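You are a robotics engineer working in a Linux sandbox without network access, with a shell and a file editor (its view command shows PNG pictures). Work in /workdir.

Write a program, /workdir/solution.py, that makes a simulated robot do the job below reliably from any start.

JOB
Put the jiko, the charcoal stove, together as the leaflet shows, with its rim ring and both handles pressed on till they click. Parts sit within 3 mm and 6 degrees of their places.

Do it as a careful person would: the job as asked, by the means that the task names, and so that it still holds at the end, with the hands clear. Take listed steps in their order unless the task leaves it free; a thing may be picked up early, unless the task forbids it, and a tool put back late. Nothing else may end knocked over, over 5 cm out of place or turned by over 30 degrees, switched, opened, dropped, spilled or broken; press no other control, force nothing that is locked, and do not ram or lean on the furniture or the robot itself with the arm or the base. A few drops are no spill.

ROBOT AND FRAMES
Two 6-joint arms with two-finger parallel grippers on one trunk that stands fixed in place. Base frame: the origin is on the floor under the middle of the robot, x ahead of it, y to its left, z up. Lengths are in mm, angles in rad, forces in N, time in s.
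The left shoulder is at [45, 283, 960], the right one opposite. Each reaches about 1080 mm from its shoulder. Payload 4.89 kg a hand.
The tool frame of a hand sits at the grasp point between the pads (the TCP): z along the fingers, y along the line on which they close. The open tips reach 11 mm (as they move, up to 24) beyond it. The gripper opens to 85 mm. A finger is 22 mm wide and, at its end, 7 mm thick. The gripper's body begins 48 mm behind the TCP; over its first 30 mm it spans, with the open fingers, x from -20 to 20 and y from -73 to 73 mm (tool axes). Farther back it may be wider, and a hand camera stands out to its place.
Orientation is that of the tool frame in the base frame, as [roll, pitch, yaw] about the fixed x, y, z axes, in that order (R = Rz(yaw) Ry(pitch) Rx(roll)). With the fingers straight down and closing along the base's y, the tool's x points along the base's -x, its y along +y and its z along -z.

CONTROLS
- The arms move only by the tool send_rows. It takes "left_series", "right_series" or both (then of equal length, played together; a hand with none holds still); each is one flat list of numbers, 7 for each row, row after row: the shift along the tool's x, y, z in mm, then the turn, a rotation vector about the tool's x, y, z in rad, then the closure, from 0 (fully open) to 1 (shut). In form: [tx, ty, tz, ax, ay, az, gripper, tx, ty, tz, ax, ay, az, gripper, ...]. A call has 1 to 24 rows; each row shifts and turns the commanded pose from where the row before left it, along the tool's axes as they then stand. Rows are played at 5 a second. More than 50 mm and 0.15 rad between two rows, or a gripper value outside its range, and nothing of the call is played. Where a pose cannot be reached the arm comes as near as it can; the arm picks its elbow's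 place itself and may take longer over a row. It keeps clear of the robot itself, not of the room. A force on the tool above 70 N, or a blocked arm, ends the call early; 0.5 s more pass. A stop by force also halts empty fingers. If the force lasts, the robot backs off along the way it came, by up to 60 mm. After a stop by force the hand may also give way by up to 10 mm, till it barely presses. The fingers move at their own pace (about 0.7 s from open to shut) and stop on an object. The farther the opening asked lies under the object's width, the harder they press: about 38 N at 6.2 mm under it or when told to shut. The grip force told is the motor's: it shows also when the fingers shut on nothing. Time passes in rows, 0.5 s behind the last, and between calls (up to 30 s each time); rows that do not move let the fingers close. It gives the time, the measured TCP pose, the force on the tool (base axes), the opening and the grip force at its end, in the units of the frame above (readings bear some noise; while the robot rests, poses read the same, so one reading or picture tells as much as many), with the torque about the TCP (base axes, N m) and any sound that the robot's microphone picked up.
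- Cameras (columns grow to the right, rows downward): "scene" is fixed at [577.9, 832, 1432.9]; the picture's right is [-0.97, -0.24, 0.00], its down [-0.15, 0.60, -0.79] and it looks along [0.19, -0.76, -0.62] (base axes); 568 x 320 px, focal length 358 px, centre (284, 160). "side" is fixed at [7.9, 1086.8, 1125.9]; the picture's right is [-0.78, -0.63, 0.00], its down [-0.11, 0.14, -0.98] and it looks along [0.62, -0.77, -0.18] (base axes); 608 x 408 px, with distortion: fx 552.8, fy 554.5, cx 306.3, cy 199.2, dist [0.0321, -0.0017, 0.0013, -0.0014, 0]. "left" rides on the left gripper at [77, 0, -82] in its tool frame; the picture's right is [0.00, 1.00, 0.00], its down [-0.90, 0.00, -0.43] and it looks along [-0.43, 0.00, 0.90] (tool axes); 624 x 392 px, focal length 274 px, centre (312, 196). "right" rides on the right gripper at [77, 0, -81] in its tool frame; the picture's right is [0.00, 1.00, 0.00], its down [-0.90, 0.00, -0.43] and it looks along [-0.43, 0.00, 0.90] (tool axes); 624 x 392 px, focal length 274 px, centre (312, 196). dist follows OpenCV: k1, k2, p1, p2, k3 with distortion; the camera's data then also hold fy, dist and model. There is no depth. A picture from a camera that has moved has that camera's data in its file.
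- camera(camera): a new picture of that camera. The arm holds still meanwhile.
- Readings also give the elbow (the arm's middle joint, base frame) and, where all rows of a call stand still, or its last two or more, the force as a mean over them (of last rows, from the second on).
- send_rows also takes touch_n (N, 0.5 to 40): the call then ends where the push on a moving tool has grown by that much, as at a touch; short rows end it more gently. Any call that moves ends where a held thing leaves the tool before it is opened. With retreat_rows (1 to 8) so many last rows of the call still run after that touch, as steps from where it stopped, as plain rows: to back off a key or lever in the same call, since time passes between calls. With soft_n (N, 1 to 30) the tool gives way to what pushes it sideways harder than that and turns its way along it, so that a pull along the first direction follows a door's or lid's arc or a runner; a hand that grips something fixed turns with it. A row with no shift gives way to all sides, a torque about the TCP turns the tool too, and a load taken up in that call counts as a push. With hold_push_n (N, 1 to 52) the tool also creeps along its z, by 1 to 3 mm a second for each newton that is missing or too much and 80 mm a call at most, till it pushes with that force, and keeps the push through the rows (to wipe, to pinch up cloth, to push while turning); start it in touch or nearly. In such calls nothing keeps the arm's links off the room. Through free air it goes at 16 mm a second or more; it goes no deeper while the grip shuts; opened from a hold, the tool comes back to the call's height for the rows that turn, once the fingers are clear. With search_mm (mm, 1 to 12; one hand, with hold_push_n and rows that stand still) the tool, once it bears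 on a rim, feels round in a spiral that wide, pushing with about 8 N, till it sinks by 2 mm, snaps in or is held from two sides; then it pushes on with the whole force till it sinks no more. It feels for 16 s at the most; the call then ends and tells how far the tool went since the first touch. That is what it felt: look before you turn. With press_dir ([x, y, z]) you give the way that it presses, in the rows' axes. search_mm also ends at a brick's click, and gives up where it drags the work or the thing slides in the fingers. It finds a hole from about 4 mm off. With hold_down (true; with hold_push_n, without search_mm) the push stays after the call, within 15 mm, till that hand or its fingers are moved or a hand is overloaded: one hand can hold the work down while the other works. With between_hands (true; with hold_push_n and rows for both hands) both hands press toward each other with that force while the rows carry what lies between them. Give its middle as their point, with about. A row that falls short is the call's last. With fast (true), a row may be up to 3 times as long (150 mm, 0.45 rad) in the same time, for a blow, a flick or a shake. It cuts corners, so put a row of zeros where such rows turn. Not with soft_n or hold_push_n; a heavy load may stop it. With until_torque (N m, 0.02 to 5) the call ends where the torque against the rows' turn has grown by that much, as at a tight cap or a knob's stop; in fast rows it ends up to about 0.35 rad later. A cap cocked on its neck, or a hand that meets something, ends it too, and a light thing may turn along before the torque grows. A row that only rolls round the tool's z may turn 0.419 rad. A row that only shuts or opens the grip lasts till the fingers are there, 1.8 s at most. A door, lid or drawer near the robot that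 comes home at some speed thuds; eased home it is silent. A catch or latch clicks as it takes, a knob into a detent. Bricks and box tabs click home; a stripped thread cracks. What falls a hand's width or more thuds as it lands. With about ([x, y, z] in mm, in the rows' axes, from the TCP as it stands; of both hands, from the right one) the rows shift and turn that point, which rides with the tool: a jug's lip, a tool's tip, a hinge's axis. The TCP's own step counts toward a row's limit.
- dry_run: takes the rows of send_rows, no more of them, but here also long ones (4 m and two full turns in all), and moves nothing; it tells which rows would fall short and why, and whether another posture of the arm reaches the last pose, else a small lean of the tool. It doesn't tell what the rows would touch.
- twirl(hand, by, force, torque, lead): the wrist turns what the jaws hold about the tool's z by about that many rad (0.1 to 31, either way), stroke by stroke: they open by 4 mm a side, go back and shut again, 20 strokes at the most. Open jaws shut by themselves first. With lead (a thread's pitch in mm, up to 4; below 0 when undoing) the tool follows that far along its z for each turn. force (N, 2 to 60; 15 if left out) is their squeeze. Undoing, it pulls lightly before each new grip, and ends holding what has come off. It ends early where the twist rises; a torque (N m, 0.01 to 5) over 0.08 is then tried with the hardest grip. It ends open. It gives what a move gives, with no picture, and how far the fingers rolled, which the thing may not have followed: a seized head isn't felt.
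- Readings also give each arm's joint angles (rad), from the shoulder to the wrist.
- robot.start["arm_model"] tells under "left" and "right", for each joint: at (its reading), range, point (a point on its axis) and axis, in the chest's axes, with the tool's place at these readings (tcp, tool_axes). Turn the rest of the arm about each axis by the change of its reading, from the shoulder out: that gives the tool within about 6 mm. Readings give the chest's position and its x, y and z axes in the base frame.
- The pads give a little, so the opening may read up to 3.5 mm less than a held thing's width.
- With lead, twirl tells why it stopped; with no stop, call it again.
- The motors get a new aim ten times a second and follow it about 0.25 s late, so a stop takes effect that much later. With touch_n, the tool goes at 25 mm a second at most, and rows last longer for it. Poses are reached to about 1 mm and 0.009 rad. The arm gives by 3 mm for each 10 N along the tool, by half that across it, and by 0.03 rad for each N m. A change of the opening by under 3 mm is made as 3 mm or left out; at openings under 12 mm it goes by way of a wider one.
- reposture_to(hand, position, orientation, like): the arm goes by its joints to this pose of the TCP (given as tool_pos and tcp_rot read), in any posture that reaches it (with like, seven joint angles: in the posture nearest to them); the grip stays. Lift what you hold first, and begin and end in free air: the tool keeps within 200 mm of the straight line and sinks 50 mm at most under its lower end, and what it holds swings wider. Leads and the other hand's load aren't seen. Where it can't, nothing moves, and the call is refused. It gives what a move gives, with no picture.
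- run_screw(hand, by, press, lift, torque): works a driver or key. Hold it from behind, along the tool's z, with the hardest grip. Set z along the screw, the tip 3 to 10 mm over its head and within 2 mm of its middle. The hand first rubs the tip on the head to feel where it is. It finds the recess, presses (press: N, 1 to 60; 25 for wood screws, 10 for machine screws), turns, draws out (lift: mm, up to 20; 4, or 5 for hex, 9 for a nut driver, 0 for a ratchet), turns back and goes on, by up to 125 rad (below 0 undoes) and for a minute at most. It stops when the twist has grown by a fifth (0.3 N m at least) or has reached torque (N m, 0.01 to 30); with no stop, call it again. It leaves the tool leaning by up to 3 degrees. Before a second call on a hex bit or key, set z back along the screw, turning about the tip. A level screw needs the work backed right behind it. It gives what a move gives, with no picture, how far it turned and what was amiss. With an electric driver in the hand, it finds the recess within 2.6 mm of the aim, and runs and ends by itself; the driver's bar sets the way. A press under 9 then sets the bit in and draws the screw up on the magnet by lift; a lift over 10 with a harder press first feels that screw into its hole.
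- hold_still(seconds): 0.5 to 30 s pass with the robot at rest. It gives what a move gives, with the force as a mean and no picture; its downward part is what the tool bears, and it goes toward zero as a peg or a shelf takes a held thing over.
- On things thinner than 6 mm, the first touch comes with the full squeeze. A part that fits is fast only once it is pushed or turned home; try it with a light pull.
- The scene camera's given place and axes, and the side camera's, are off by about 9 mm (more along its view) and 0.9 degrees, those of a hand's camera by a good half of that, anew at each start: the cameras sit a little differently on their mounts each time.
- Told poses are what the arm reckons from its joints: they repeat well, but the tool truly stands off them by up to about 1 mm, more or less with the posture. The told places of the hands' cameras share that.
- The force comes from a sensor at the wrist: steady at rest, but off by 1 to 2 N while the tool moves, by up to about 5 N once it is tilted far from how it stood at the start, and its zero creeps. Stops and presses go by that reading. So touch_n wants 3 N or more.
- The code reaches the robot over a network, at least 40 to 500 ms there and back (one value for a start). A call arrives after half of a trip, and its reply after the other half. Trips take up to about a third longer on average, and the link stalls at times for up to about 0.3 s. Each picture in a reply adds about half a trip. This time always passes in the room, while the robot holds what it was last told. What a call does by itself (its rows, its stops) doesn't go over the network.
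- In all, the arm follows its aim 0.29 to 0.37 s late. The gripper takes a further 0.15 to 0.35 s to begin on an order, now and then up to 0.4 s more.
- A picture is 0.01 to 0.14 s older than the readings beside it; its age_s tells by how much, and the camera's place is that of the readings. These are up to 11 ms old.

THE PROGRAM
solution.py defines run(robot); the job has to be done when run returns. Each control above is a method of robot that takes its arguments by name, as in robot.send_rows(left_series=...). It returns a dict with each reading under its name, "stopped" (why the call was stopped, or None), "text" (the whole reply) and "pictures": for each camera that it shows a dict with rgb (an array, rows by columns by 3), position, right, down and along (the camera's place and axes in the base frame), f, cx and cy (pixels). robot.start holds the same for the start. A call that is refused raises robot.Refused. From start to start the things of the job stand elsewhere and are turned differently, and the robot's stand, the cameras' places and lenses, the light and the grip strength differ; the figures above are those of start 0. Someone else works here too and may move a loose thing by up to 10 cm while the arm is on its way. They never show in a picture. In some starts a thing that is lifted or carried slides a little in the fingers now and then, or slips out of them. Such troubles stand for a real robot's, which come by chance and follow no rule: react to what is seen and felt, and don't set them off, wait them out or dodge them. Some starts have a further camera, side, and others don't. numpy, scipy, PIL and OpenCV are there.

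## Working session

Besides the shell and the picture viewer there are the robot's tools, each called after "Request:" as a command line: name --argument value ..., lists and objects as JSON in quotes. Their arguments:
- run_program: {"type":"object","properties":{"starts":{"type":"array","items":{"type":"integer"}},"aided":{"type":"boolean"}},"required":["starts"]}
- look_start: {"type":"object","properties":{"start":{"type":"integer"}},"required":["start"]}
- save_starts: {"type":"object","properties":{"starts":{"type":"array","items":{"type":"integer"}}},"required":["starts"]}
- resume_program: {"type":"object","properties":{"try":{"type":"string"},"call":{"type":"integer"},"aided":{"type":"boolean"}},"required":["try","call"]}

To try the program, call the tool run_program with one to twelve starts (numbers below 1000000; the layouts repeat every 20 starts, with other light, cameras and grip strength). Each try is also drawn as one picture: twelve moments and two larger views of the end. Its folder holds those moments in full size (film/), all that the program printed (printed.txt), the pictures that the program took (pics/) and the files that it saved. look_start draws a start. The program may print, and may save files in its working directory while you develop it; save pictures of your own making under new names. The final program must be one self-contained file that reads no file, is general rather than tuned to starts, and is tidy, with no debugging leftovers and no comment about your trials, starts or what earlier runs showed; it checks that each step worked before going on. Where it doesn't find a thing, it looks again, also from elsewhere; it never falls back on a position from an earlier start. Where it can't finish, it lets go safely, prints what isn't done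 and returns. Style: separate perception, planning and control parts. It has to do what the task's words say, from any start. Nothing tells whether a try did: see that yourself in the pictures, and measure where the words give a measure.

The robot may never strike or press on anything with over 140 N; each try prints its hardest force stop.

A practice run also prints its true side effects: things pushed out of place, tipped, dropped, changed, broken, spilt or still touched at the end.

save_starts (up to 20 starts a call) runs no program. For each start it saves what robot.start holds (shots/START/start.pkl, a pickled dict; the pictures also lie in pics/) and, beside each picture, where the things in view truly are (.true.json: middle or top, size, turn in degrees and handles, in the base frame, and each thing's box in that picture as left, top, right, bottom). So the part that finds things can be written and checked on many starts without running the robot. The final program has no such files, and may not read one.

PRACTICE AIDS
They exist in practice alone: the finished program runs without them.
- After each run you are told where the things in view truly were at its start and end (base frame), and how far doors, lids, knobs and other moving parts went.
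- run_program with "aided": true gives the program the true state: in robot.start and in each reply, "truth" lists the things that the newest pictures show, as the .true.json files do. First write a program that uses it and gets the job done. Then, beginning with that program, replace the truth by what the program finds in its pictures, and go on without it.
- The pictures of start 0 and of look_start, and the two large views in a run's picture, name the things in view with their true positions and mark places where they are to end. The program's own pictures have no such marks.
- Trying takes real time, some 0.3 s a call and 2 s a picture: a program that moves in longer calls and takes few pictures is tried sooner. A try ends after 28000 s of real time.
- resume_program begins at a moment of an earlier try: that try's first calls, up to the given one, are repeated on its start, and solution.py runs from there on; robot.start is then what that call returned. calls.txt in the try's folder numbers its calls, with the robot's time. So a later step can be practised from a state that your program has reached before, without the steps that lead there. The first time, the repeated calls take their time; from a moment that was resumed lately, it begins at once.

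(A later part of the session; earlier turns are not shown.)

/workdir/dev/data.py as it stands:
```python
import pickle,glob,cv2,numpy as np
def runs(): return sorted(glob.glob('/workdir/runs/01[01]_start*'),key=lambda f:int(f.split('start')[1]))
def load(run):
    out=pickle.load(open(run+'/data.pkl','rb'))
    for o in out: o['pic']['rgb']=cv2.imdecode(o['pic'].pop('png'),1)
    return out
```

```bash
cd /workdir && cat dev/wrap.py dev/rp.py dev/kin.py dev/lay.py dev/gf.py dev/gf_pan.py mk.sh; mkdir -p bak/src_b && cp src/* bak/src_b/; nproc; free -m
```

```text
# ---- development wrapper
import pickle,time,glob,os,traceback
np.set_printoptions(precision=1,suppress=True,linewidth=200)
ALLK=[BODY,PAN,LINER,GRATE,RING,REST,HANDLE,*BOARDS]
NAMES=dict(zip(ALLK,['jiko body','ash pan','clay liner','iron grate','rim ring','pot rest','wooden handle','liner board','rim board']))
MID={BODY:(0,6.9,59),PAN:(0,51.5,19),HANDLE:(0,0,-21)}
D=type('D',(),dict(t=0.,calls=0,truth=[],pics=[],log=[],job=None,depth=0,seen={},step=0))
def say(*a): print(f'[{D.calls:3d} {D.t:5.0f}s cpu{time.process_time():4.0f}]',*a,flush=True)
def terr(th):
    n=NAMES.get(th.kind); c=apply(th.pose,np.array(MID.get(th.kind,th.kind.shape.middle))); ts=[t for t in D.truth if t['name']==n]
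    if not ts: return f'at {c}'
    t=min(ts,key=lambda t:np.linalg.norm(c-t['centre']))
    return f"err {c-t['centre']} yaw {0 if th.kind.is_round else wrap(bearing(th.pose[:3,0])-t['yaw']):.0f} tilt {angle_between(th.pose[:3,2],Z):.0f}/{t['tilt']}"
def snapshot(w):
    return dict(things=[(ALLK.index(t.kind),t.pose,None if t.seat is None else SEATS.index(t.seat),t.clicked) for t in w.things],table=w.table,top=w.top.a,far=w.far,
        arms=[dict(pose=a.pose,width=a.width,closure=a.closure,mount=a.mount,table_colour=a.table_colour,load=w.things.index(a.load) if a.load in w.things else None,grip=dict(vars(a.grip)) if a.grip else None) for a in w.arms])
def restore(w,s):
    w.things=[]
    for k,p,seat,c in s['things']:
        t=Thing(ALLK[k],p); t.seat=None if seat is None else SEATS[seat]; t.clicked=c; w.things.append(t)
    w.body=next((t for t in w.things if t.kind is BODY),None); w.table=s['table']; w.top=Prism([s['top']],-1,0); w.far=s['far']
    for a,d in zip(w.arms,s['arms']):
        vars(a).update(d); a.load=None if d['load'] is None else w.things[d['load']]
        if d['grip']: a.grip=Grip.__new__(Grip); vars(a.grip).update(d['grip'])
class Spy:
    def __init__(s,r): s.r=r; s.start=r.start; s.Refused=r.Refused
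    def __getattr__(s,name):
        def f(**k):
            D.calls+=1; r=getattr(s.r,name)(**k); D.t=r.get('t',D.t)
            if name=='camera':
                D.truth=list({(t['name'],tuple(t['centre'])):t for t in [u for u in D.truth if D.seen.get(id(u),-9)>=D.calls-2]+list(r.get('truth',[]))}.values())
                for t in r.get('truth',[]): D.seen[id(t)]=D.calls
                D.npic=getattr(D,'npic',0)+1
            elif r.get('stopped') or r.get('heard'):
                h=[h for h in('left','right') if h+'_series' in k]
                say('      ',str(r.get('stopped'))[:90],'| heard',r.get('heard'),*[f"{x[0]} {np.array(r[x+'_tool_pos'])} F{np.array(r[x+'_force'])} w{r[x+'_width']}" for x in h])
            return r
        return f
_pi=Picture.__init__
def _init(s,photo,arm,arms):
    _pi(s,photo,arm,arms); s.id=len(D.pics)
    D.pics.append(dict(n=D.npic,call=D.calls,side=arm.side,arms=[(a.pose,a.width) for a in arms],cam={k:v for k,v in photo.items() if k!='rgb'},truth=D.truth))
Picture.__init__=_init
_acc=World.accept
def _accept(s,thing,tries):
    old=thing.pose; r=_acc(s,thing,tries); g=gap(old@pose(thing.kind.shape.middle),thing.pose@pose(thing.kind.shape.middle))
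    say(f'    see {thing.kind.name:10s}',' '.join(f'{a:.0f}/{b:.2f}' for a,b,_ in tries),f'moved {g[0]:.1f}mm {g[1]:.1f}d',terr(thing)); return r
World.accept=_accept
_add=World.add
def _add2(s,search,found):
    for a,b,t in found: say(f'    found {t.kind.name:10s} {a:.0f}/{b:.2f}',terr(t))
    _add(s,search,found)
World.add=_add2
def logged(name):
    f=getattr(World,name)
    def g(s,*a):
        def enc(x):
            if isinstance(x,Picture): return ('pic',x.id)
            if isinstance(x,Thing): return ('thing',s.things.index(x))
            if isinstance(x,Kind): return ('kind',ALLK.index(x))
            if isinstance(x,(list,tuple)): return [enc(y) for y in x]
            return x
        D.log.append(dict(name=name,call=D.calls,args=enc(a),state=snapshot(s)))
        old=[t.pose for t in a[0]] if name=='refine' else 0
        r=f(s,*a)
        if name=='refine':
            for t,o in zip(a[0],old):
                m=pose(t.kind.shape.middle); g=gap(o@m,t.pose@m); say(f'    fine {t.kind.name:9s} moved {g[0]:.1f}mm {g[1]:.1f}d',terr(t),'SEAT %.1fmm %.1fd'%s.error(t) if t.seat else '')
        return r
    setattr(World,name,g)
for _n in 'read_scene look_for locate locate_body track refine'.split(): logged(_n)
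def desc(arm,T): return f"{arm.side[0]} {T[:3,3]} lean {angle_between(T[:3,2],-Z):.0f} slack {arm.slack(T)[0]:.2f}"
def save(): pickle.dump(dict(pics=D.pics,log=D.log),open('log.pkl','wb'))
def keep(job): pickle.dump(dict(snapshot(job.world),t=D.t,step=D.step,surveys=1),open(f'state_{D.calls}.pkl','wb')); save()
def traced(cls,name,before=None,after=None):
    f=getattr(cls,name)
    def g(s,*a,**k):
        say(f'  {name}',before(s,*a) if before else '')
        try: r=f(s,*a,**k)
        except Setback as e:
            if not hasattr(e,'told'): e.told=1; say('  SETBACK',e)
            raise
        if after: after(s,r,*a)
        return r
    setattr(cls,name,g)
traced(Job,'close_in',lambda s,t,h,*a:t.kind.name+' '+' | '.join(f'w{g.width:.0f} pt{g.point} '+desc(a,t.pose@g.tool) for a,g in h.items()),lambda s,r,t,h,*a:say('    widths',[a.width for a in h],[np.round(untwist(inv(t.pose@g.tool)@a.pose)[:3],1) for a,g in h.items()]))
traced(Job,'insert',lambda s,a,seat,p:(keep(s),desc(a,s.world.body.pose@p@a.grip.tool))[1])
traced(Job,'hand_over',lambda s,*a:keep(s) or ''); traced(Job,'press_home'); traced(Job,'check'); traced(Job,'set_down'); traced(Job,'find_body'); traced(Job,'survey')
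traced(Job,'let_go',lambda s,h:' '.join(f'{a.side[0]} {a.pose[:3,3]} F{a.force} w{a.width}' for a in h))
traced(Job,'fill',lambda s,seat:(setattr(D,'step',SEATS.index(seat)),keep(s),f'======== {seat.kind.name} {SEATS.index(seat)}')[2])
traced(Job,'stand_body',lambda s:(setattr(D,'step',-1),keep(s),'========')[2]); traced(Job,'read_scene')
traced(Driver,'press',None,lambda s,r,*a:say('    clicked',r))
_run=Job.run
def run(robot):
    D.t=robot.start.get('t',0); state=None
    if D.t>1:
        for f in sorted(glob.glob('/workdir/runs/*/state_*.pkl')):
            s=pickle.load(open(f,'rb'))
            if abs(s['t']-D.t)<6 and all(np.linalg.norm(d['pose'][:3,3]-robot.start[h+'_tool_pos'])<1 for d,h in zip(s['arms'],('left','right'))): state=s; print('resumed from',f)
    D.job=job=Job(Spy(robot))
    if state:
        restore(job.world,state); job.read_scene=lambda:None; next(job.surveys)
        if state['step']>=0: job.stand_body=lambda:None
        fill=job.fill; job.fill=lambda seat:fill(seat) if SEATS.index(seat)>=state['step'] else None
    try: job.run()
    except Exception: traceback.print_exc(); print(traceback.format_exc())
    save(); import resource; say('END rss',resource.getrusage(0).ru_maxrss//1024)
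# offline replay of logged perception calls
import sys,time,pickle,glob,json,os
exec(compile(''.join(open(f).read() for f in sorted(glob.glob('/workdir/src/*.py'))),'sol','exec'))
_w=open('/workdir/dev/wrap.py').read(); exec(_w[:_w.index('class Spy')])
_l=open('/workdir/dev/lib.py').read(); exec('from PIL import Image,ImageDraw\n'+_l[_l.index('def overlay'):_l.index('def calibrated')])
class Run:
    def __init__(s,name):
        s.dir=f'/workdir/runs/{name}'; d=pickle.load(open(s.dir+'/log.pkl','rb')); s.pics,s.log=d['pics'],d['log']
        fs=[f for f in sorted(glob.glob(s.dir+'/pics/*.png'),key=lambda f:int(os.path.basename(f).split('_')[0])) if not os.path.basename(f).startswith('000') and ('left' in f or 'right' in f)]
        s.files=fs[len(fs)-s.pics[-1]['n']:] if len(fs)>=s.pics[-1]['n'] else fs
    def picture(s,i,w):
        d=s.pics[i]; keep=[(a.pose,a.width) for a in w.arms]
        for a,(p,wd) in zip(w.arms,d['arms']): a.pose,a.width=p,wd
        p=Picture(dict(d['cam'],rgb=np.array(Image.open(s.files[d['n']-1]).convert('RGB'))),w.arms[d['side']=='right'],w.arms); p.id=i; p.truth=d['truth']
        for a,(q,wd) in zip(w.arms,keep): a.pose,a.width=q,wd
        return p
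    def load(s,e):
        w=World([Arm('left'),Arm('right')]); restore(w,copy.deepcopy(e['state'])); ps=[]
        def dec(x):
            if isinstance(x,tuple): 
                if x[0]=='pic': ps.append(s.picture(x[1],w)); return ps[-1]
                return w.things[x[1]] if x[0]=='thing' else ALLK[x[1]]
            return [dec(y) for y in x] if isinstance(x,list) else x
        a=dec(e['args']); D.truth=list({(t['name'],tuple(t['centre'])):t for p in ps for t in p.truth}.values())
        return w,a,ps
    def at(s,call,name=None,k=0): return [e for e in s.log if e['call']==call and name in(None,e['name'])][k]
    def after(s,e): return s.log[min([i for i,x in enumerate(s.log) if x is e][0]+1,len(s.log)-1)]
def truth_thing(kind,i=0):
    t=[t for t in D.truth if t['name']==NAMES[kind]][i]
    return Thing(kind,shift(*t['centre'])@turn(Z,t['yaw'])@shift(*-np.array(MID.get(kind,kind.shape.middle))))
def raw(p,c,size,S=2,gamma=.75): return overlay(p,[],S,(c,size),gamma)
# kinematic stand-in with perfect perception: exercises planners and job logic
import sys,time,pickle,glob,json
src=''.join(open(f).read() for f in sorted(glob.glob('/workdir/src/*.py')))
exec(compile(src,'sol','exec'))
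np.set_printoptions(precision=1,suppress=True,linewidth=200)
sys.path.insert(0,'/workdir/dev'); from lay import truth
KINDS={'jiko body':BODY,'ash pan':PAN,'clay liner':LINER,'iron grate':GRATE,'rim ring':RING,'pot rest':REST,'wooden handle':HANDLE,'liner board':BOARDS[0],'rim board':BOARDS[1]}
MID={'jiko body':(0,6.9,59),'ash pan':(0,51.5,19),'wooden handle':(0,0,-21)}
def mid(n): return np.array(MID.get(n,KINDS[n].shape.middle))
def things(n):
    out=[]
    for t in truth(n):
        if t['name'] in KINDS:
            R=turn(Z,t['yaw'])
            if t['name']=='wooden handle': R=R@turn(Y,t['tilt'])
            th=Thing(KINDS[t['name']],shift(*t['centre'])@R@shift(*-mid(t['name'])))
            if th.kind is HANDLE: th.pose=shift(z=max(0,740-th.points(999)[:,2].min()))@th.pose
            out.append(th)
    return out
class Fake:
    class Refused(Exception): pass
    def __init__(s,n):
        s.start=pickle.load(open(f'/workdir/shots/{n}/start.pkl','rb')); s.st=dict(s.start); s.t=0; s.calls=0; s.pics=0; s.cl={'left':0,'right':0}; s.want={}
    def camera(s,camera): s.pics+=1; return dict(pictures=s.start['pictures'])
    def send_rows(s,**k):
        s.calls+=1; s.st=dict(s.st); s.st['heard']=[]
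        for h in('left','right'):
            if h+'_series' in k:
                p=np.array(s.st[h+'_tool_pos']); R=Rotation.from_euler('xyz',s.st[h+'_tcp_rot']); rows=np.reshape(k[h+'_series'],(-1,7)); assert len(rows)<=24
                for r in rows:
                    assert np.linalg.norm(r[:3])<=50 and np.linalg.norm(r[3:6])<=.15,r
                    p=p+R.apply(r[:3]); R=R*Rotation.from_rotvec(r[3:6])
                s.st[h+'_tool_pos']=p; s.st[h+'_tcp_rot']=R.as_euler('xyz'); s.st[h+'_width']=85.3*(1-rows[-1,6]) if rows[-1,6]<1 else s.want.get(h,0)
        s.t+=len(rows)*.2+.8
        return s.st
def timed(name):
    f=globals()[name]
    def g(*a,**k):
        t=time.process_time(); r=f(*a,**k); t=time.process_time()-t; CPU[name]=CPU.get(name,0)+t
        if r is None and name not in('plan_stand','plan_meeting','plan_handover'): print('      ',name,'-> None',f'{t:.1f}s')
        return r
    globals()[name]=g
CPU={}
for nm in 'plan_route plan_view plan_pick plan_seating plan_hands plan_stand plan_carry plan_handover plan_exit'.split(): timed(nm)
def desc(arm,T): q=arm.angles(T)[0]; return f"{arm.side[0]} {T[:3,3]} lean {angle_between(T[:3,2],-Z):.0f} slack {arm.slack(T)[0]:.2f}"
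class KJob(Job):
    def picture(s,arm):
        s.driver.robot.pics+=1
        class P: camera=arm.pose@arm.mount
        return P
    def close_in(s,thing,hands,earlier=()):
        for a,g in hands.items():
            s.driver.robot.want[a.side]=g.width
            if V: print(f'   grip {thing.kind.name:10s} w{g.width:.0f} pt {g.point} ',desc(a,thing.pose@g.tool))
        Job.close_in(s,thing,hands,earlier)
    def insert(s,arm,seat,place):
        T=s.world.body.pose@seat.before(seat.short)@place@arm.grip.tool
        if V: print(f'   seat {seat.kind.name:10s}',desc(arm,T),'room',Obstacles(s.world,arm,partner=()).clearance(T))
        Job.insert(s,arm,seat,place)
    def watch(s,h,seat,poses):
        Job.watch(s,h,seat,poses); o=s.world.other(h); c=o.pose@o.mount; tip=apply(s.world.body.pose@seat.before(seat.entry)@seat.poses[0],seat.tip); a=unit(tip-c[:3,3]); b=unit(tip-(h.pose@h.mount)[:3,3])
        if V: print(f'        watch d {np.linalg.norm(tip-c[:3,3]):.0f} off-axis {angle_between(a,c[:3,2]):.0f} elev {90-angle_between(a,-Z):.0f} between {angle_between(a,b):.0f}')
    def attempt(s,step,*a):
        try: return step(*a)
        except Setback as e: print('   SETBACK',e); return e
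World.track=World.locate=lambda s,t,p:True
World.refine=lambda *a:None
Driver.press=lambda s,a,w,m:True
V=int(os.environ.get('V',0)) if (os:=__import__('os')) else 0
def setup(n,edit=None):
    def rs(s,p):
        s.things=things(n); s.body=next(t for t in s.things if t.kind is BODY); s.table=740.; s.far=max(1000,s.body.pose[0,3]+120)
        e=580 if min(t.pose[0,3] for t in s.things if t.kind in BOARDS)<800 else 632
        s.top=Prism([rectangle(e,1300,-660,660)],-1,0); s.move(s.body,s.body.pose)
        if edit: edit(s)
    World.read_scene=rs
if __name__=='__main__':
  for n in map(int,sys.argv[1:]):
    if not any(t.kind in BOARDS for t in things(n)): continue
    print('layout',n); setup(n); CPU.clear(); f=Fake(n); j=KJob(f); j.run(); b=j.world.body.pose
    print(f'   t {f.t:.0f} calls {f.calls} pics {f.pics} body {b[:2,3]} {bearing(b[:3,0]):.0f} cpu',{k[5:]:round(v) for k,v in CPU.items()})
import json,glob
def truth(n): 
    return list({(t['name'],tuple(t['centre'])):t for f in glob.glob(f'/workdir/shots/{n}/pics/*.true.json') for t in json.load(open(f))['things']}.values())
if __name__=='__main__':
  ab={'jiko body':'B','ash pan':'P','clay liner':'L','iron grate':'G','rim ring':'R','pot rest':'r','wooden handle':'h','liner board':'LB','rim board':'RB','leaflet':'lf'}
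  for n in range(20):
    T=truth(n); s=f'{n}: '
    for k,a in ab.items():
        for t in T:
            if t['name']==k: s+=f"{a}({t['centre'][0]:.0f},{t['centre'][1]:.0f},{t['centre'][2]:.0f}"+(f" y{t['yaw']:.0f}" if a not in 'LGR' else '')+(f" t{t['tilt']}" if t['tilt']>3 else '')+') '
    print(s)
  print(truth(0)[0])
# geometry fit: shape parameters against logged pictures
exec(open('/workdir/dev/rp.py').read())
def cases(kind,runs,names=('locate','refine'),limit=40):
    out=[]
    for run in runs:
        r=Run(run)
        for e in r.log:
            if e['name'] not in names: continue
            ts=[e['args'][0]] if e['name']!='refine' else e['args'][0]
            ks=[t[1] for t in ts if ALLK[e['state']['things'][t[1]][0]] is kind]
            if ks: out.append((r,e,ks[0]))
    step=max(1,len(out)/limit); res=[]
    for i in np.arange(0,len(out),step):
        r,e,k=out[int(i)]; w,a,ps=r.load(e); th=w.things[k]; getattr(w,e['name'])(*a)
        if likeness(th,ps,w.things)[0]>.55 and (kind is not PAN or th.pose[2,2]>0): res.append((w,th,ps)); print(r.dir[-12:],e['call'],e['name'],terr(th))
    return res
def geofit(kind,make,P,C,its=4,sd=1.0,reach=2):
    names=list(P); x=np.array([P[n] for n in names],float); x0=x.copy()
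    for it in range(its):
        kind.shape=make(**dict(zip(names,x))); alts=[make(**dict(zip(names,x+.05*e))) for e in np.eye(len(x))]
        H=np.eye(len(x))/sd**2; g=-(x-x0)/sd**2; tot=[]
        for w,th,ps in C:
            others=w.besides(th); fit({th:spread(2,2)},ps,others,(2.5,2,1.5),dict.fromkeys(ps,spread(.7,.1)))
            A=[];B=[];W=[];R=[]
            for j,p in enumerate(ps):
                o=Outline(p,th,others)
                if len(o.points)<4: continue
                off,tr,bt,bc=o.match(reach); eye=apply(inv(th.pose),p.camera[:3,3]); sp=int(np.clip(np.linalg.norm(eye-kind.shape.middle)*4/p.focal,2,7))
                base=kind.shape.edges(eye,sp)[0]; from scipy.spatial import cKDTree
                idx=cKDTree(base).query(o.points)[1]; J=[]
                for s in alts:
                    q=s.edges(eye,sp)[0]; d=(q[idx] if len(q)==len(base) else o.points)-o.points; d[np.linalg.norm(d,axis=1)>.3]=0
                    J.append((bt[:,:3]*d).sum(1)/.05)
                cam=np.zeros((len(off),6*len(ps))); cam[:,6*j:6*j+6]=bc
                A.append(np.array(J).T); B.append(np.hstack([bt,cam])); R.append(off); W.append(tr/(1+(off/1.)**2)**2*np.where(o.is_crease,.5,1))
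            A,B,W,R=map(np.concatenate,(A,B,W,R)); prior=np.r_[[1/9]*3+[300]*3,([2]*3+[3e5]*3)*len(ps)]
            M=np.linalg.inv(B.T@(B*W[:,None])+np.diag(prior)); AW=A.T*W; K=AW@B@M
            H+=AW@A-K@(B.T*W)@A; g+=AW@R-K@((B.T*W)@R); tot.append(likeness(th,ps,others))
        x=x+np.linalg.solve(H,g); print(it,np.mean(tot,0).round(3).tolist(),' '.join(f'{n}={v:.1f}' for n,v in zip(names,x)))
    print('sd',' '.join(f'{n}={v:.2f}' for n,v in zip(names,np.sqrt(np.diag(np.linalg.inv(H))))))
exec(open('/workdir/dev/gf.py').read())
def pan(w,wi,L,Li,z0,z1,zf,pw,pt,kw,kl,k0,k1):
    return Shape(Prism([rectangle(-w,w,0,L),rectangle(-wi,wi,0.01,Li)],z0,z1,tint="mirror"),box(-wi,wi,0,Li,z0,zf,tint="steel"),box(-pw,pw,-pt,0,0,38,tint="black"),box(-kw,kw,-kl,-pt,k0,k1,tint="wood"))
C=cases(PAN,['012_start0','012_start1','012_start13'])
geofit(PAN,pan,dict(w=25.8,wi=23.6,L=134,Li=132,z0=1,z1=27,zf=3,pw=33,pt=3,kw=7,kl=30,k0=7.5,k1=29.5),C,6,2.,2.5)
#!/bin/sh
cd /workdir; cat src/*.py > solution.py; [ "$1" = final ] || cat dev/wrap.py >> solution.py; python -m py_compile solution.py
2
               total        used        free      shared  buff/cache   available
Mem:            3984         343        3526          13         336        3641
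Swap:              0           0           0
```

```bash
cd /workdir && cut -c1-220 runs/012_start13/printed.txt | head -120; ls runs/012_start13 runs/012_start13/film
```

```text
[  2     0s cpu   1]   read_scene 
[  2     0s cpu   1]   survey 
[ 26    54s cpu   4]     found body       1705/0.85 err [ 0.5 -0.1 -8.7] yaw -1 tilt 0/0
[ 26    54s cpu   5]     found clay liner 991/0.88 err [-0.5 -0.5 -2.8] yaw 0 tilt 0/0
[ 26    54s cpu   5]     found grate      329/0.94 err [-1.4 -0.1 -8.3] yaw 0 tilt 5/5
[ 26    54s cpu   6]     found rim ring   780/0.93 err [ 0.   0.2 -2.3] yaw 0 tilt 0/0
[ 26    54s cpu   8]     found liner board 714/0.93 err [-0.4 -1.6 -2.5] yaw -0 tilt 0/0
[ 26    54s cpu   8]     found rim board  905/0.96 err [ 0.1  0.  -1.8] yaw 0 tilt 0/0
[ 26    54s cpu  10]     found ash pan    390/0.87 err [ 0.8 -0.9  0.2] yaw -0 tilt 1/0
[ 26    54s cpu  12]     found pot rest   88/0.69 err [-1.3 -0.1 -2.3] yaw 1 tilt 2/1
[ 26    54s cpu  12]     found pot rest   68/0.51 err [ 0.7  0.4 -2.3] yaw 0 tilt 2/1
[ 26    54s cpu  12]     found pot rest   65/0.50 err [-3.5 -0.4 -1.9] yaw 1 tilt 7/1
[ 26    54s cpu  14]     found handle     56/0.68 err [ -0.3 -20.1  14.1] yaw -0 tilt 71/0
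[ 26    54s cpu  14]   stand_body ========
[ 26    54s cpu  14]   close_in body w3 pt[-86.2 -15.2 107.8] l [855.9  68.7 859.9] lean 21 slack 0.60 | w3 pt[ 86.2  15.2 107.8] r [ 857.6 -116.1  859.9] lean 21 slack 0.65
[ 31    79s cpu  14]     see body       844/0.89 moved 0.4mm 0.0d err [ 0.2  0.2 -0.3] yaw -1 tilt 0/0
[ 31    79s cpu  14]     fine body      moved 0.4mm 0.0d err [ 0.1  0.2 -0.3] yaw -0 tilt 0/0 
[ 37    94s cpu  14]     widths [4.0, 4.0] [array([-0.4, -0.6, -1.1]), array([0.2, 0.4, 0.3])]
[ 39   100s cpu  14]   let_go l [778.9  91.1 861.3] F[-1.9 -6.   2.3] w4.0 r [808.6 -90.6 859.7] F[-5.1  1.9 -4.2] w4.0
[ 44   109s cpu  14]     see body       839/0.89 moved 1.1mm 0.2d err [-0.2 -0.1 -0.3] yaw -0 tilt 0/0
[ 44   109s cpu  14]   fill ======== ash pan 0
[ 48   119s cpu  15]     see ash pan    185/0.81 184/0.80 moved 1.1mm 0.9d err [-0.1 -0.3  0.1] yaw 0 tilt 2/0
[ 48   119s cpu  15]   close_in ash pan w13 pt[  0. -18.  19.] r [ 792.5 -526.   774.9] lean 15 slack 0.76
[ 51   126s cpu  15]     see ash pan    142/0.82 moved 1.4mm 1.4d err [ 0.5 -0.1  1.3] yaw 0 tilt 0/0
[ 51   126s cpu  15]     fine ash pan   moved 1.2mm 0.6d err [ 0.6 -0.1  1.1] yaw 0 tilt 1/0 
[ 57   140s cpu  15]     widths [14.0] [array([-0.6, -0.5, -0.3])]
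[ 59   143s cpu  15]     see ash pan    78/0.70 -48/0.54 moved 1.6mm 1.2d err [-0.   0.3  1. ] yaw -0 tilt 1/0
[ 59   143s cpu  15]   insert r [664.9   0.9 776.8] lean 16 slack 0.26
[ 65   162s cpu  17]     see body       128/0.86 moved 0.3mm 0.1d err [-0.4  0.2 -0.3] yaw -0 tilt 0/0
[ 65   162s cpu  18]     see ash pan    200/0.78 moved 0.6mm 1.2d err [-1.1 -0.8  1.7] yaw 0 tilt 1/1
[ 65   162s cpu  18]     fine ash pan   moved 0.8mm 0.4d err [-0.9 -0.1  1.9] yaw 0 tilt 1/1 
[ 65   162s cpu  18]     fine body      moved 2.3mm 0.1d err [ 0.9  2.1 -0.3] yaw -0 tilt 0/0 
[ 68   167s cpu  18]     see body       118/0.84 moved 1.4mm 0.0d err [-0.1  1.1 -0.3] yaw -0 tilt 0/0
[ 68   167s cpu  18]     see ash pan    156/0.70 120/0.63 moved 0.4mm 0.6d err [-0.6 -0.6  1.2] yaw -0 tilt 1/0
[ 68   167s cpu  18]     fine ash pan   moved 0.5mm 0.4d err [-0.3 -0.2  1.3] yaw -0 tilt 0/0 
[ 68   167s cpu  18]     fine body      moved 1.3mm 0.2d err [ 1.   1.7 -0.3] yaw -0 tilt 0/0 
[ 71   173s cpu  18]        stopped in row 4 (right hand): the force on the tool changed by as much as was asked; the  | heard None r [532.2   1.5 780. ] F[-0.3  0.5 -1.5] w14.0
[ 77   180s cpu  18]     see body       114/0.83 moved 1.4mm 0.2d err [-0.1  1.  -0.3] yaw -0 tilt 0/0
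[ 77   180s cpu  18]     see ash pan    151/0.71 -49/0.44 moved 0.4mm 0.7d err [-0.8 -0.6  1.8] yaw -0 tilt 1/0
[ 77   180s cpu  18]     fine ash pan   moved 0.4mm 0.5d err [-0.4 -0.4  2. ] yaw -0 tilt 0/0 
[ 77   180s cpu  18]     fine body      moved 1.5mm 0.1d err [ 1.2  1.8 -0.3] yaw -0 tilt 0/0 
[ 81   188s cpu  18]        stopped in row 4 (right hand): the force on the tool changed by as much as was asked; the  | heard None r [531.4   2.5 779.5] F[ 0.   0.2 -1.7] w14.0
[ 85   192s cpu  18]     see body       123/0.85 moved 1.4mm 0.1d err [ 0.   1.  -0.3] yaw -0 tilt 0/0
[ 85   192s cpu  18]     see ash pan    156/0.68 160/0.68 moved 0.5mm 0.3d err [-0.8  0.6  2. ] yaw -0 tilt 1/1
[ 85   192s cpu  19]     fine ash pan   moved 0.5mm 0.3d err [-0.3  0.4  2. ] yaw -0 tilt 0/1 
[ 85   192s cpu  19]     fine body      moved 1.8mm 0.1d err [ 1.6  1.8 -0.3] yaw -0 tilt 0/0 
[ 87   197s cpu  19]        stopped in row 4 (right hand): the force on the tool changed by as much as was asked; the  | heard None r [533.1   2.6 779.9] F[ 0.4  0.8 -1.8] w14.0
[ 88   199s cpu  19]   SETBACK the ash pan did not find its opening
[ 88   199s cpu  19]   fill ======== ash pan 0
[ 88   199s cpu  19]   insert r [666.6   2.1 777.5] lean 15 slack 0.26
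[ 92   203s cpu  20]     see body       130/0.89 moved 1.7mm 0.1d err [ 0.3  0.8 -0.3] yaw -0 tilt 0/0
[ 92   203s cpu  20]     see ash pan    178/0.76 moved 0.7mm 0.4d err [-0.4 -1.4  1.1] yaw -0 tilt 0/0
[ 92   203s cpu  20]     fine ash pan   moved 0.7mm 0.4d err [-0.1 -0.8  1.2] yaw -0 tilt 0/0 
[ 92   203s cpu  20]     fine body      moved 1.7mm 0.0d err [ 1.2  2.2 -0.3] yaw -0 tilt 0/0 
[ 97   211s cpu  20]     see body       131/0.88 moved 1.6mm 0.1d err [ 0.2  1.  -0.3] yaw -0 tilt 0/0
[ 97   211s cpu  20]     see ash pan    143/0.68 118/0.65 moved 0.5mm 0.5d err [-0.7 -0.2  1.2] yaw -0 tilt 0/0
[ 97   211s cpu  21]     fine ash pan   moved 0.6mm 0.3d err [-0.2  0.1  1.3] yaw -0 tilt 0/0 
[ 97   211s cpu  21]     fine body      moved 1.6mm 0.1d err [ 1.6  1.6 -0.3] yaw -0 tilt 0/0 
[101   219s cpu  21]        stopped in row 4 (right hand): the force on the tool changed by as much as was asked; the  | heard None r [530.8   1.9 780. ] F[-0.2  0.3 -1.4] w14.0
[106   224s cpu  21]     see body       129/0.88 moved 1.6mm 0.1d err [ 0.3  0.8 -0.3] yaw -0 tilt 0/0
[106   224s cpu  21]     see ash pan    129/0.59 126/0.58 moved 1.1mm 0.6d err [-0.7 -0.   1.8] yaw -0 tilt 1/0
[106   224s cpu  21]     fine ash pan   moved 0.8mm 0.3d err [-1.5  0.3  1.8] yaw -0 tilt 0/0 
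[106   224s cpu  21]     fine body      moved 0.2mm 0.0d err [ 0.1  0.8 -0.3] yaw -0 tilt 0/0 
[110   237s cpu  21]        stopped in row 23 (right hand): the force on the tool changed by as much as was asked; the | heard None r [609.1   1.7 780.1] F[ 0.6  0.4 -1. ] w14.0
[111   240s cpu  21]        stopped in row 10 (right hand): the force on the tool changed by as much as was asked; the | heard None r [630.8   1.8 780.5] F[ 0.9  0.3 -0.9] w14.0
[111   240s cpu  21]   let_go r [630.8   1.8 780.5] F[ 0.9  0.3 -0.9] w14.0
[114   248s cpu  21]   check 
[116   248s cpu  21]     see body       172/0.83 moved 0.9mm 0.3d err [-0.1 -0.  -0.3] yaw -1 tilt 0/0
[116   248s cpu  21]     see ash pan    -51/0.07 79/0.62 moved 35.4mm 1.3d err [-0.6  0.6  1.2] yaw 1 tilt 0/0
[116   248s cpu  21]     fine ash pan   moved 1.0mm 0.7d err [-1.2 -0.   0.7] yaw 0 tilt 1/0 SEAT 35.8mm 0.9d
[116   248s cpu  21]     fine body      moved 0.2mm 0.1d err [-0.3  0.  -0.3] yaw -1 tilt 0/0 
[116   248s cpu  21]   find_body 
[122   266s cpu  26]     see body       1021/0.85 moved 0.1mm 0.1d err [-0.4  0.1 -0.3] yaw -0 tilt 0/0
[129   292s cpu  32]     see body       746/0.86 moved 0.4mm 0.1d err [-0.1 -0.3 -0.3] yaw -1 tilt 0/0
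[129   292s cpu  32]     see ash pan    85/0.74 moved 2.1mm 2.6d err [-1.1 -0.8 -1.3] yaw -1 tilt 2/0
[129   292s cpu  32]     fine ash pan   moved 1.1mm 0.3d err [-1.3 -1.7 -1.9] yaw -1 tilt 2/0 SEAT 35.7mm 2.0d
[129   292s cpu  32]     fine body      moved 0.5mm 0.0d err [-0.2 -0.7 -0.3] yaw -1 tilt 0/0 
[129   292s cpu  32]   SETBACK the ash pan is not in its place
[129   292s cpu  32]   fill ======== ash pan 0
[133   311s cpu  39]     see ash pan    60/0.81 60/0.81 moved 0.9mm 0.8d err [-0.8 -1.  -1.6] yaw -1 tilt 3/0
[133   311s cpu  39]   close_in ash pan w13 pt[  0. -18.  19.] l [632.    1.6 781.8] lean 13 slack 0.71
[138   328s cpu  40]     see ash pan    35/0.78 moved 1.9mm 3.6d err [ 0.2  0.4 -1. ] yaw 1 tilt 1/0
[138   328s cpu  40]     fine ash pan   moved 1.3mm 2.6d err [ 0.1 -0.2 -1.4] yaw -0 tilt 1/0 
[144   342s cpu  40]     widths [14.0] [array([ 0.1, -0.3, -0.7])]
[146   345s cpu  40]     see ash pan    4/0.57 -35/0.12 moved 1.6mm 1.8d err [-0.8 -1.6 11.3] yaw -1 tilt 2/10
[146   345s cpu  40]   insert l [667.    0.8 778.1] lean 16 slack 0.74
[150   354s cpu  42]     see body       -93/0.15 -83/0.27 moved 0.0mm 0.0d err [45.8 -0.7 -7.3] yaw 2 tilt 0/5
[150   354s cpu  42]   SETBACK the body has been moved
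[150   354s cpu  42]   fill ======== ash pan 0
[150   354s cpu  42]   insert l [667.    0.8 778.1] lean 16 slack 0.74
[154   361s cpu  44]     see body       -81/0.23 -53/0.17 moved 0.0mm 0.0d err [46.8  0.3 -7.3] yaw 1 tilt 0/4
[154   361s cpu  44]   SETBACK the body has been moved
[154   361s cpu  44]   fill ======== ash pan 0
[154   361s cpu  44]   insert l [667.    0.8 778.1] lean 16 slack 0.74
[158   367s cpu  45]     see body       -88/0.17 -86/0.18 moved 0.0mm 0.0d err [46.8  0.3 -7.3] yaw 1 tilt 0/5
[158   367s cpu  45]   SETBACK the body has been moved
[158   367s cpu  45]   fill ======== ash pan 0
[158   367s cpu  45]   insert l [667.    0.8 778.1] lean 16 slack 0.74
[162   373s cpu  47]     see body       -84/0.18 -73/0.27 moved 0.0mm 0.0d err [45.8  0.3 -7.3] yaw 1 tilt 0/5
[162   373s cpu  47]   SETBACK the body has been moved
[162   373s cpu  47]   fill ======== ash pan 0
[162   373s cpu  47]   insert l [667.    0.8 778.1] lean 16 slack 0.74
[166   379s cpu  49]     see body       -86/0.17 14/0.53 moved 44.1mm 2.4d err [ 2.1 -6.4 -7.3] yaw -1 tilt 0/5
[166   379s cpu  49]     see ash pan    -21/0.31 -14/0.40 moved 0.0mm 0.0d err [-2.  -0.7 13.6] yaw -1 tilt 0/10
[166   379s cpu  49]   SETBACK the ash pan is not to be seen in the hand
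[166   379s cpu  49]   fill ======== ash pan 0
[166   379s cpu  49]   insert l [623.6  -0.2 778.1] lean 16 slack 0.72
[171   388s cpu  50]     see body       -43/0.28 89/0.67 moved 24.0mm 1.0d err [ 6.9  1.7 -0.3] yaw -0 tilt 0/0
[171   388s cpu  51]     see ash pan    -39/0.38 -2/0.55 moved 16.8mm 9.4d err [ 0.5 -1.6  3.5] yaw -1 tilt 9/15
[171   388s cpu  51]     fine ash pan   moved 0.9mm 0.2d err [ 0.3 -1.7  3.7] yaw -1 tilt 9/15 
[171   388s cpu  51]     fine body      moved 5.0mm 0.2d err [ 2.1  0.3 -0.3] yaw 0 tilt 0/0 
[171   388s cpu  51]   SETBACK the ash pan has shifted
[171   388s cpu  51]   fill ======== ash pan 0
[171   388s cpu  51]   insert l [590.    6.3 781.9] lean 25 slack 0.61
[175   394s cpu  52]     see body       130/0.86 moved 1.6mm 0.3d err [ 0.7 -0.4 -0.3] yaw -0 tilt 0/0
[175   394s cpu  52]     see ash pan    -2/0.59 1/0.58 moved 4.6mm 1.7d err [-0.4 -1.5  5.9] yaw -1 tilt 2/11
[175   394s cpu  52]     fine ash pan   moved 2.0mm 1.4d err [ 0.1 -0.2  7.3] yaw -0 tilt 2/11 
[175   394s cpu  52]     fine body      moved 0.9mm 0.1d err [ 1.1  0.4 -0.3] yaw -0 tilt 0/0 
[181   403s cpu  53]     see body       135/0.86 moved 1.2mm 0.2d err [ 0.1 -0.3 -0.3] yaw 0 tilt 0/0
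[181   403s cpu  53]     see ash pan    61/0.69 -15/0.52 moved 0.5mm 1.6d err [-1.1  0.3  0.4] yaw -0 tilt 1/3
runs/012_start13:
calls.txt
film
film.png
log.pkl
pics
printed.txt
solution.py
state_129.pkl
state_146.pkl
state_150.pkl
state_154.pkl
state_158.pkl
state_162.pkl
state_166.pkl
state_171.pkl
state_203.pkl
state_217.pkl
state_26.pkl
state_44.pkl
state_59.pkl
state_88.pkl

runs/012_start13/film:
00_0s.png
01_35s.png
02_70s.png
03_97s.png
04_123s.png
05_150s.png
06_192s.png
07_228s.png
08_288s.png
09_367s.png
10_430s.png
11_533s.png
```

```bash
cd /workdir && python dev/lay.py | cut -c1-330; cat dev/lib.py
```

```text
0: B(911,14,799 y-89) P(718,-479,759 y-65) L(880,-235,786) G(690,-181,764) R(872,321,763) r(709,440,781 y-89) r(711,353,781 y-89) r(712,266,781 y-89) h(889,-379,756 y81 t81) h(862,-475,747 y-7 t81) LB(830,-280,756 y-90) RB(831,358,756 y-89) 
1: B(776,44,799 y-97) P(850,-442,766 y-160 t5) L(817,-228,786) G(665,-211,764) R(789,420,763) r(651,431,781 y-83) r(661,344,781 y-83) r(671,258,781 y-83) h(629,-308,756 y110 t81) h(719,-381,756 y-70 t81) LB(771,-278,756 y-85) RB(780,362,756 y-83) 
2: B(910,-50,799 y-87) P(878,-478,768 y-91) L(880,-335,786) G(686,-274,764) R(875,325,763) r(719,344,781 y-93) r(714,257,781 y-93) r(709,171,781 y-93) h(744,-529,754 y131 t82) h(826,-542,752 y92 t71) LB(830,-380,756 y-90) 
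3: B(875,-73,799 y-90) P(845,-528,767 y70 t9) L(850,-349,786) G(680,-305,764) R(821,297,763) r(644,344,781 y-84) r(653,258,781 y-84) r(663,171,781 y-84) h(645,-441,756 y148 t81) h(672,-571,747 y4 t81) LB(780,-380,756 y-90) RB(772,275,756 y-84) 
4: B(862,-25,799 y-90) P(828,-430,768 y-90) L(830,-285,786) G(651,-172,762 t8) R(828,235,763) r(667,380,781 y-94) r(661,293,781 y-94) r(655,206,781 y-94) h(804,-522,747 y150 t81) h(657,-370,780 y-168) LB(780,-330,756 y-90) 
5: B(871,36,799 y-3) P(878,-380,768 y-90) L(880,-235,786) G(706,-190,764) R(872,284,763) r(710,419,781 y-92) r(706,332,781 y-92) r(703,245,781 y-92) h(792,-450,750 y-140 t77) h(745,-346,756 y14 t81) LB(830,-280,756 y-90) RB(827,330,756 y-92) 
6: B(848,36,799 y8) P(891,-375,768 y-89) L(892,-230,786) G(713,-183,764) R(859,319,763) r(698,432,781 y-92) r(695,345,781 y-92) r(693,258,781 y-92) h(714,-433,752 y-67 t74) h(867,-463,747 y109 t81) LB(842,-275,756 y-89) 
7: B(930,-110,799 y-93) P(887,-601,765 y-18 t6) L(891,-386,786) G(719,-276,763 t9) R(905,198,763) r(720,274,781 y-91) r(718,187,781 y-91) r(715,100,781 y-91) h(688,-580,752 y-74 t74) h(758,-480,756 y168 t81) 
8: B(877,-9,799 y2) P(867,-442,768 y-97) L(886,-298,786) G(741,-251,764) R(868,386,763) r(697,370,781 y-83) r(708,284,781 y-83) r(719,198,781 y-83) h(724,-354,782 y-97) h(728,-468,753 y90 t73) LB(831,-337,756 y-97) RB(827,303,756 y-83) 
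9: B(820,124,799 y-2) P(828,-330,768 y-90) L(830,-185,786) G(642,-76,762 t8) R(840,402,763) r(658,485,781 y-92) r(655,398,781 y-92) r(651,311,781 y-92) h(702,-430,747 y163 t81) h(647,-349,756 y-174 t81) LB(780,-230,756 y-90) RB(775,397,756 y-92) 
10: B(865,28,799 y-86) P(805,-474,764 y-16 t5) L(858,-242,786) G(646,-177,764) R(837,396,763) r(647,436,781 y-87) r(652,349,781 y-87) r(657,262,781 y-87) h(671,-356,770 y-90 t50) h(628,-444,751 y103 t75) LB(780,-280,756 y-90) RB(772,359,756 y-87) 
11: B(825,10,799 y-2) P(828,-430,768 y-90) L(830,-285,786) G(680,-255,764) R(845,324,763) r(676,384,781 y-89) r(677,297,781 y-89) r(678,210,781 y-89) h(649,-377,756 y137 t81) h(703,-473,754 y-155 t86) LB(780,-330,756 y-90) RB(797,302,756 y-89) 
12: B(866,-88,799 y-91) P(814,-578,764 y-31 t5) L(818,-345,786) G(632,-298,764) R(806,173,763) r(678,298,781 y-91) r(676,211,781 y-91) r(674,124,781 y-91) h(657,-519,754 y88 t102) h(726,-480,756 y74 t81) LB(766,-388,756 y-92) RB(796,212,756 y-91) 
13: B(863,-25,799 y-99) P(719,-530,759 y93) L(830,-285,786) G(638,-144,760 t5) R(829,375,763) r(658,378,781 y-90) r(658,291,781 y-90) r(659,204,781 y-90) h(675,-360,782 y-90) h(728,-425,774 y84 t55) LB(780,-330,756 y-90) RB(778,295,756 y-90) 
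14: B(827,30,799 y98) P(853,-461,765 y-179 t4) L(880,-235,786) G(730,-205,764) R(866,403,763) r(724,444,781 y-93) r(719,357,781 y-93) r(714,270,781 y-93) h(744,-475,747 y56 t81) h(706,-300,780 y90 t7) LB(830,-280,756 y-90) RB(839,353,756 y-93) 
15: B(800,-14,799 y-18) P(712,-508,765 y-170 t4) L(858,-285,786) G(638,-254,764) R(834,360,763) r(673,386,781 y-94) r(668,299,781 y-94) r(662,213,781 y-94) h(675,-360,782 y-90) h(794,-519,747 y-20 t81) LB(780,-330,756 y-90) RB(788,295,756 y-94) 
16: B(925,30,799 y-90) P(860,-367,768 y-87) L(873,-219,786) G(679,-167,764) R(866,321,763) r(698,417,781 y-85) r(705,330,781 y-85) r(713,243,781 y-85) h(896,-473,747 y32 t81) h(714,-402,756 y27 t86) LB(826,-267,756 y-87) 
17: B(879,-103,799 y-90) P(830,-545,768 y-91) L(860,-392,786) G(667,-272,761 t6) R(807,230,763) r(648,281,781 y-90) r(648,194,781 y-90) r(647,107,781 y-90) h(630,-489,755 y-7 t104) h(664,-591,752 y81 t70) LB(784,-444,756 y-91) RB(768,197,756 y-90) 
18: B(802,-23,799 y-18) P(820,-481,767 y-161 t6) L(832,-288,786) G(681,-263,764) R(831,323,763) r(677,386,781 y-93) r(673,299,781 y-93) r(668,212,781 y-93) h(657,-510,747 y-108 t81) h(647,-416,756 y81 t81) LB(783,-335,756 y-88) RB(793,296,756 y-93) 
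19: B(942,-77,799 y-88) P(877,-478,768 y-91) L(880,-335,786) G(683,-210,761 t6) R(862,282,763) r(705,326,781 y-84) r(714,239,781 y-84) r(723,153,781 y-84) h(712,-574,747 y-141 t81) h(825,-530,768 y-88 t28) LB(830,-380,756 y-90) RB(833,255,756 y-84) 
{'name': 'jiko body', 'centre': [911.0, 14.0, 799.0], 'size': [267.0, 223.0, 118.0], 'yaw': -89.0, 'tilt': 0, 'foot_top_z': [740.0, 858.0], 'box': [72, 244, 262, 392]}
import pickle,sys,time,os
for f in '00_header 10_geometry 20_robot_model 30_parts 40_perception 45_world 50_planning'.split(): exec(open(f'/workdir/src/{f}.py').read())
exec(open('/workdir/dev/data.py').read())
from PIL import Image,ImageDraw
np.set_printoptions(precision=2,suppress=True,linewidth=200)
KINDS={'jiko body':BODY,'ash pan':PAN,'clay liner':LINER,'iron grate':GRATE,'rim ring':RING,'pot rest':REST,'wooden handle':HANDLE,'liner board':BOARDS[0],'rim board':BOARDS[1]}
MID={'jiko body':(0,6.9,59),'ash pan':(0,51.5,19),'wooden handle':(0,0,-21)}
def mid(n): return np.array(MID.get(n,KINDS[n].shape.middle))
def true_pose(t): return shift(*t['centre'])@turn(Z,t['yaw'])@shift(*-mid(t['name']))
def pictures(run):
    d=load(run); arms=[Arm('left'),Arm('right')]; P=[]
    for o in d:
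        for a,(p,w,m) in zip(arms,o['arms']): a.pose,a.width,a.mount=p,w,m
        p=Picture(o['pic'],arms[o['side']=='right'],arms); p.name=o['name']; p.truth=o['truth']; P.append(p)
    for a in arms: a.table_colour=table_colour([p for p in P if p.arm is a and p.name=='survey'],740)
    truth={(t['name'],tuple(t['centre'])):t for p in P for t in p.truth if t['name'] in KINDS}
    return arms,P,list(truth.values())
def overlay(p,things,S=2,crop=None,gamma=.75,robot=False):
    im=cv2.resize((255*(p.rgb/255)**gamma).astype(np.uint8),None,fx=S,fy=S,interpolation=cv2.INTER_CUBIC)
    allb=[(t.kind.shape,t.pose) for t in things]
    for sh,W in allb+(p.robot if robot else []):
        eye=p.camera[:3,3]; q=apply(W,sh.edges(apply(inv(W),eye),1.2/S)[0]); uv,ok=p.project(q); uv=np.stack(uv,-1)
        ok[ok]=unblocked(allb+p.robot,eye,q[ok],.6); uv=((uv[ok]+.5)*S).astype(int); im[uv[:,1],uv[:,0]]=(255,0,255)
    if crop is not None:
        c,(w,h)=crop; u,v=(np.array(p.project(np.array([c],float))[0])[:,0]*S).astype(int); u=int(np.clip(u-w//2,0,im.shape[1]-w)); v=int(np.clip(v-h//2,0,im.shape[0]-h)); im=im[v:v+h,u:u+w]
    return im
def sheet(ims,cols,out='/workdir/m.png',labels=None):
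    h,w=ims[0].shape[:2]; M=Image.new('RGB',(w*cols,h*((len(ims)+cols-1)//cols))); D=ImageDraw.Draw(M)
    for i,im in enumerate(ims):
        M.paste(Image.fromarray(im),(i%cols*w,i//cols*h))
        if labels: D.text((i%cols*w+3,i//cols*h+3),labels[i],fill='yellow')
    M.save(out)
PAL=np.array([(0,120,160),(230,220,60),(255,130,0),(220,0,0),(0,200,0),(255,255,255),(70,0,120)])
def tintmap(p): return (np.einsum('khw,kc->hwc',p.tints/255,PAL)).astype(np.uint8)
def calibrated(k):
    r=runs()[k]; arms,P,T=pictures(r); C={**pickle.load(open('/workdir/dev/cal0.pkl','rb')),**pickle.load(open('/workdir/dev/cal8.pkl','rb'))}
    for a,m in zip(arms,C[r][0]): a.mount=m
    kinds={k.name:k for k in KINDS.values()}
    return arms,P,T,[Thing(kinds[n],p) for n,p in C[r][1]]
```

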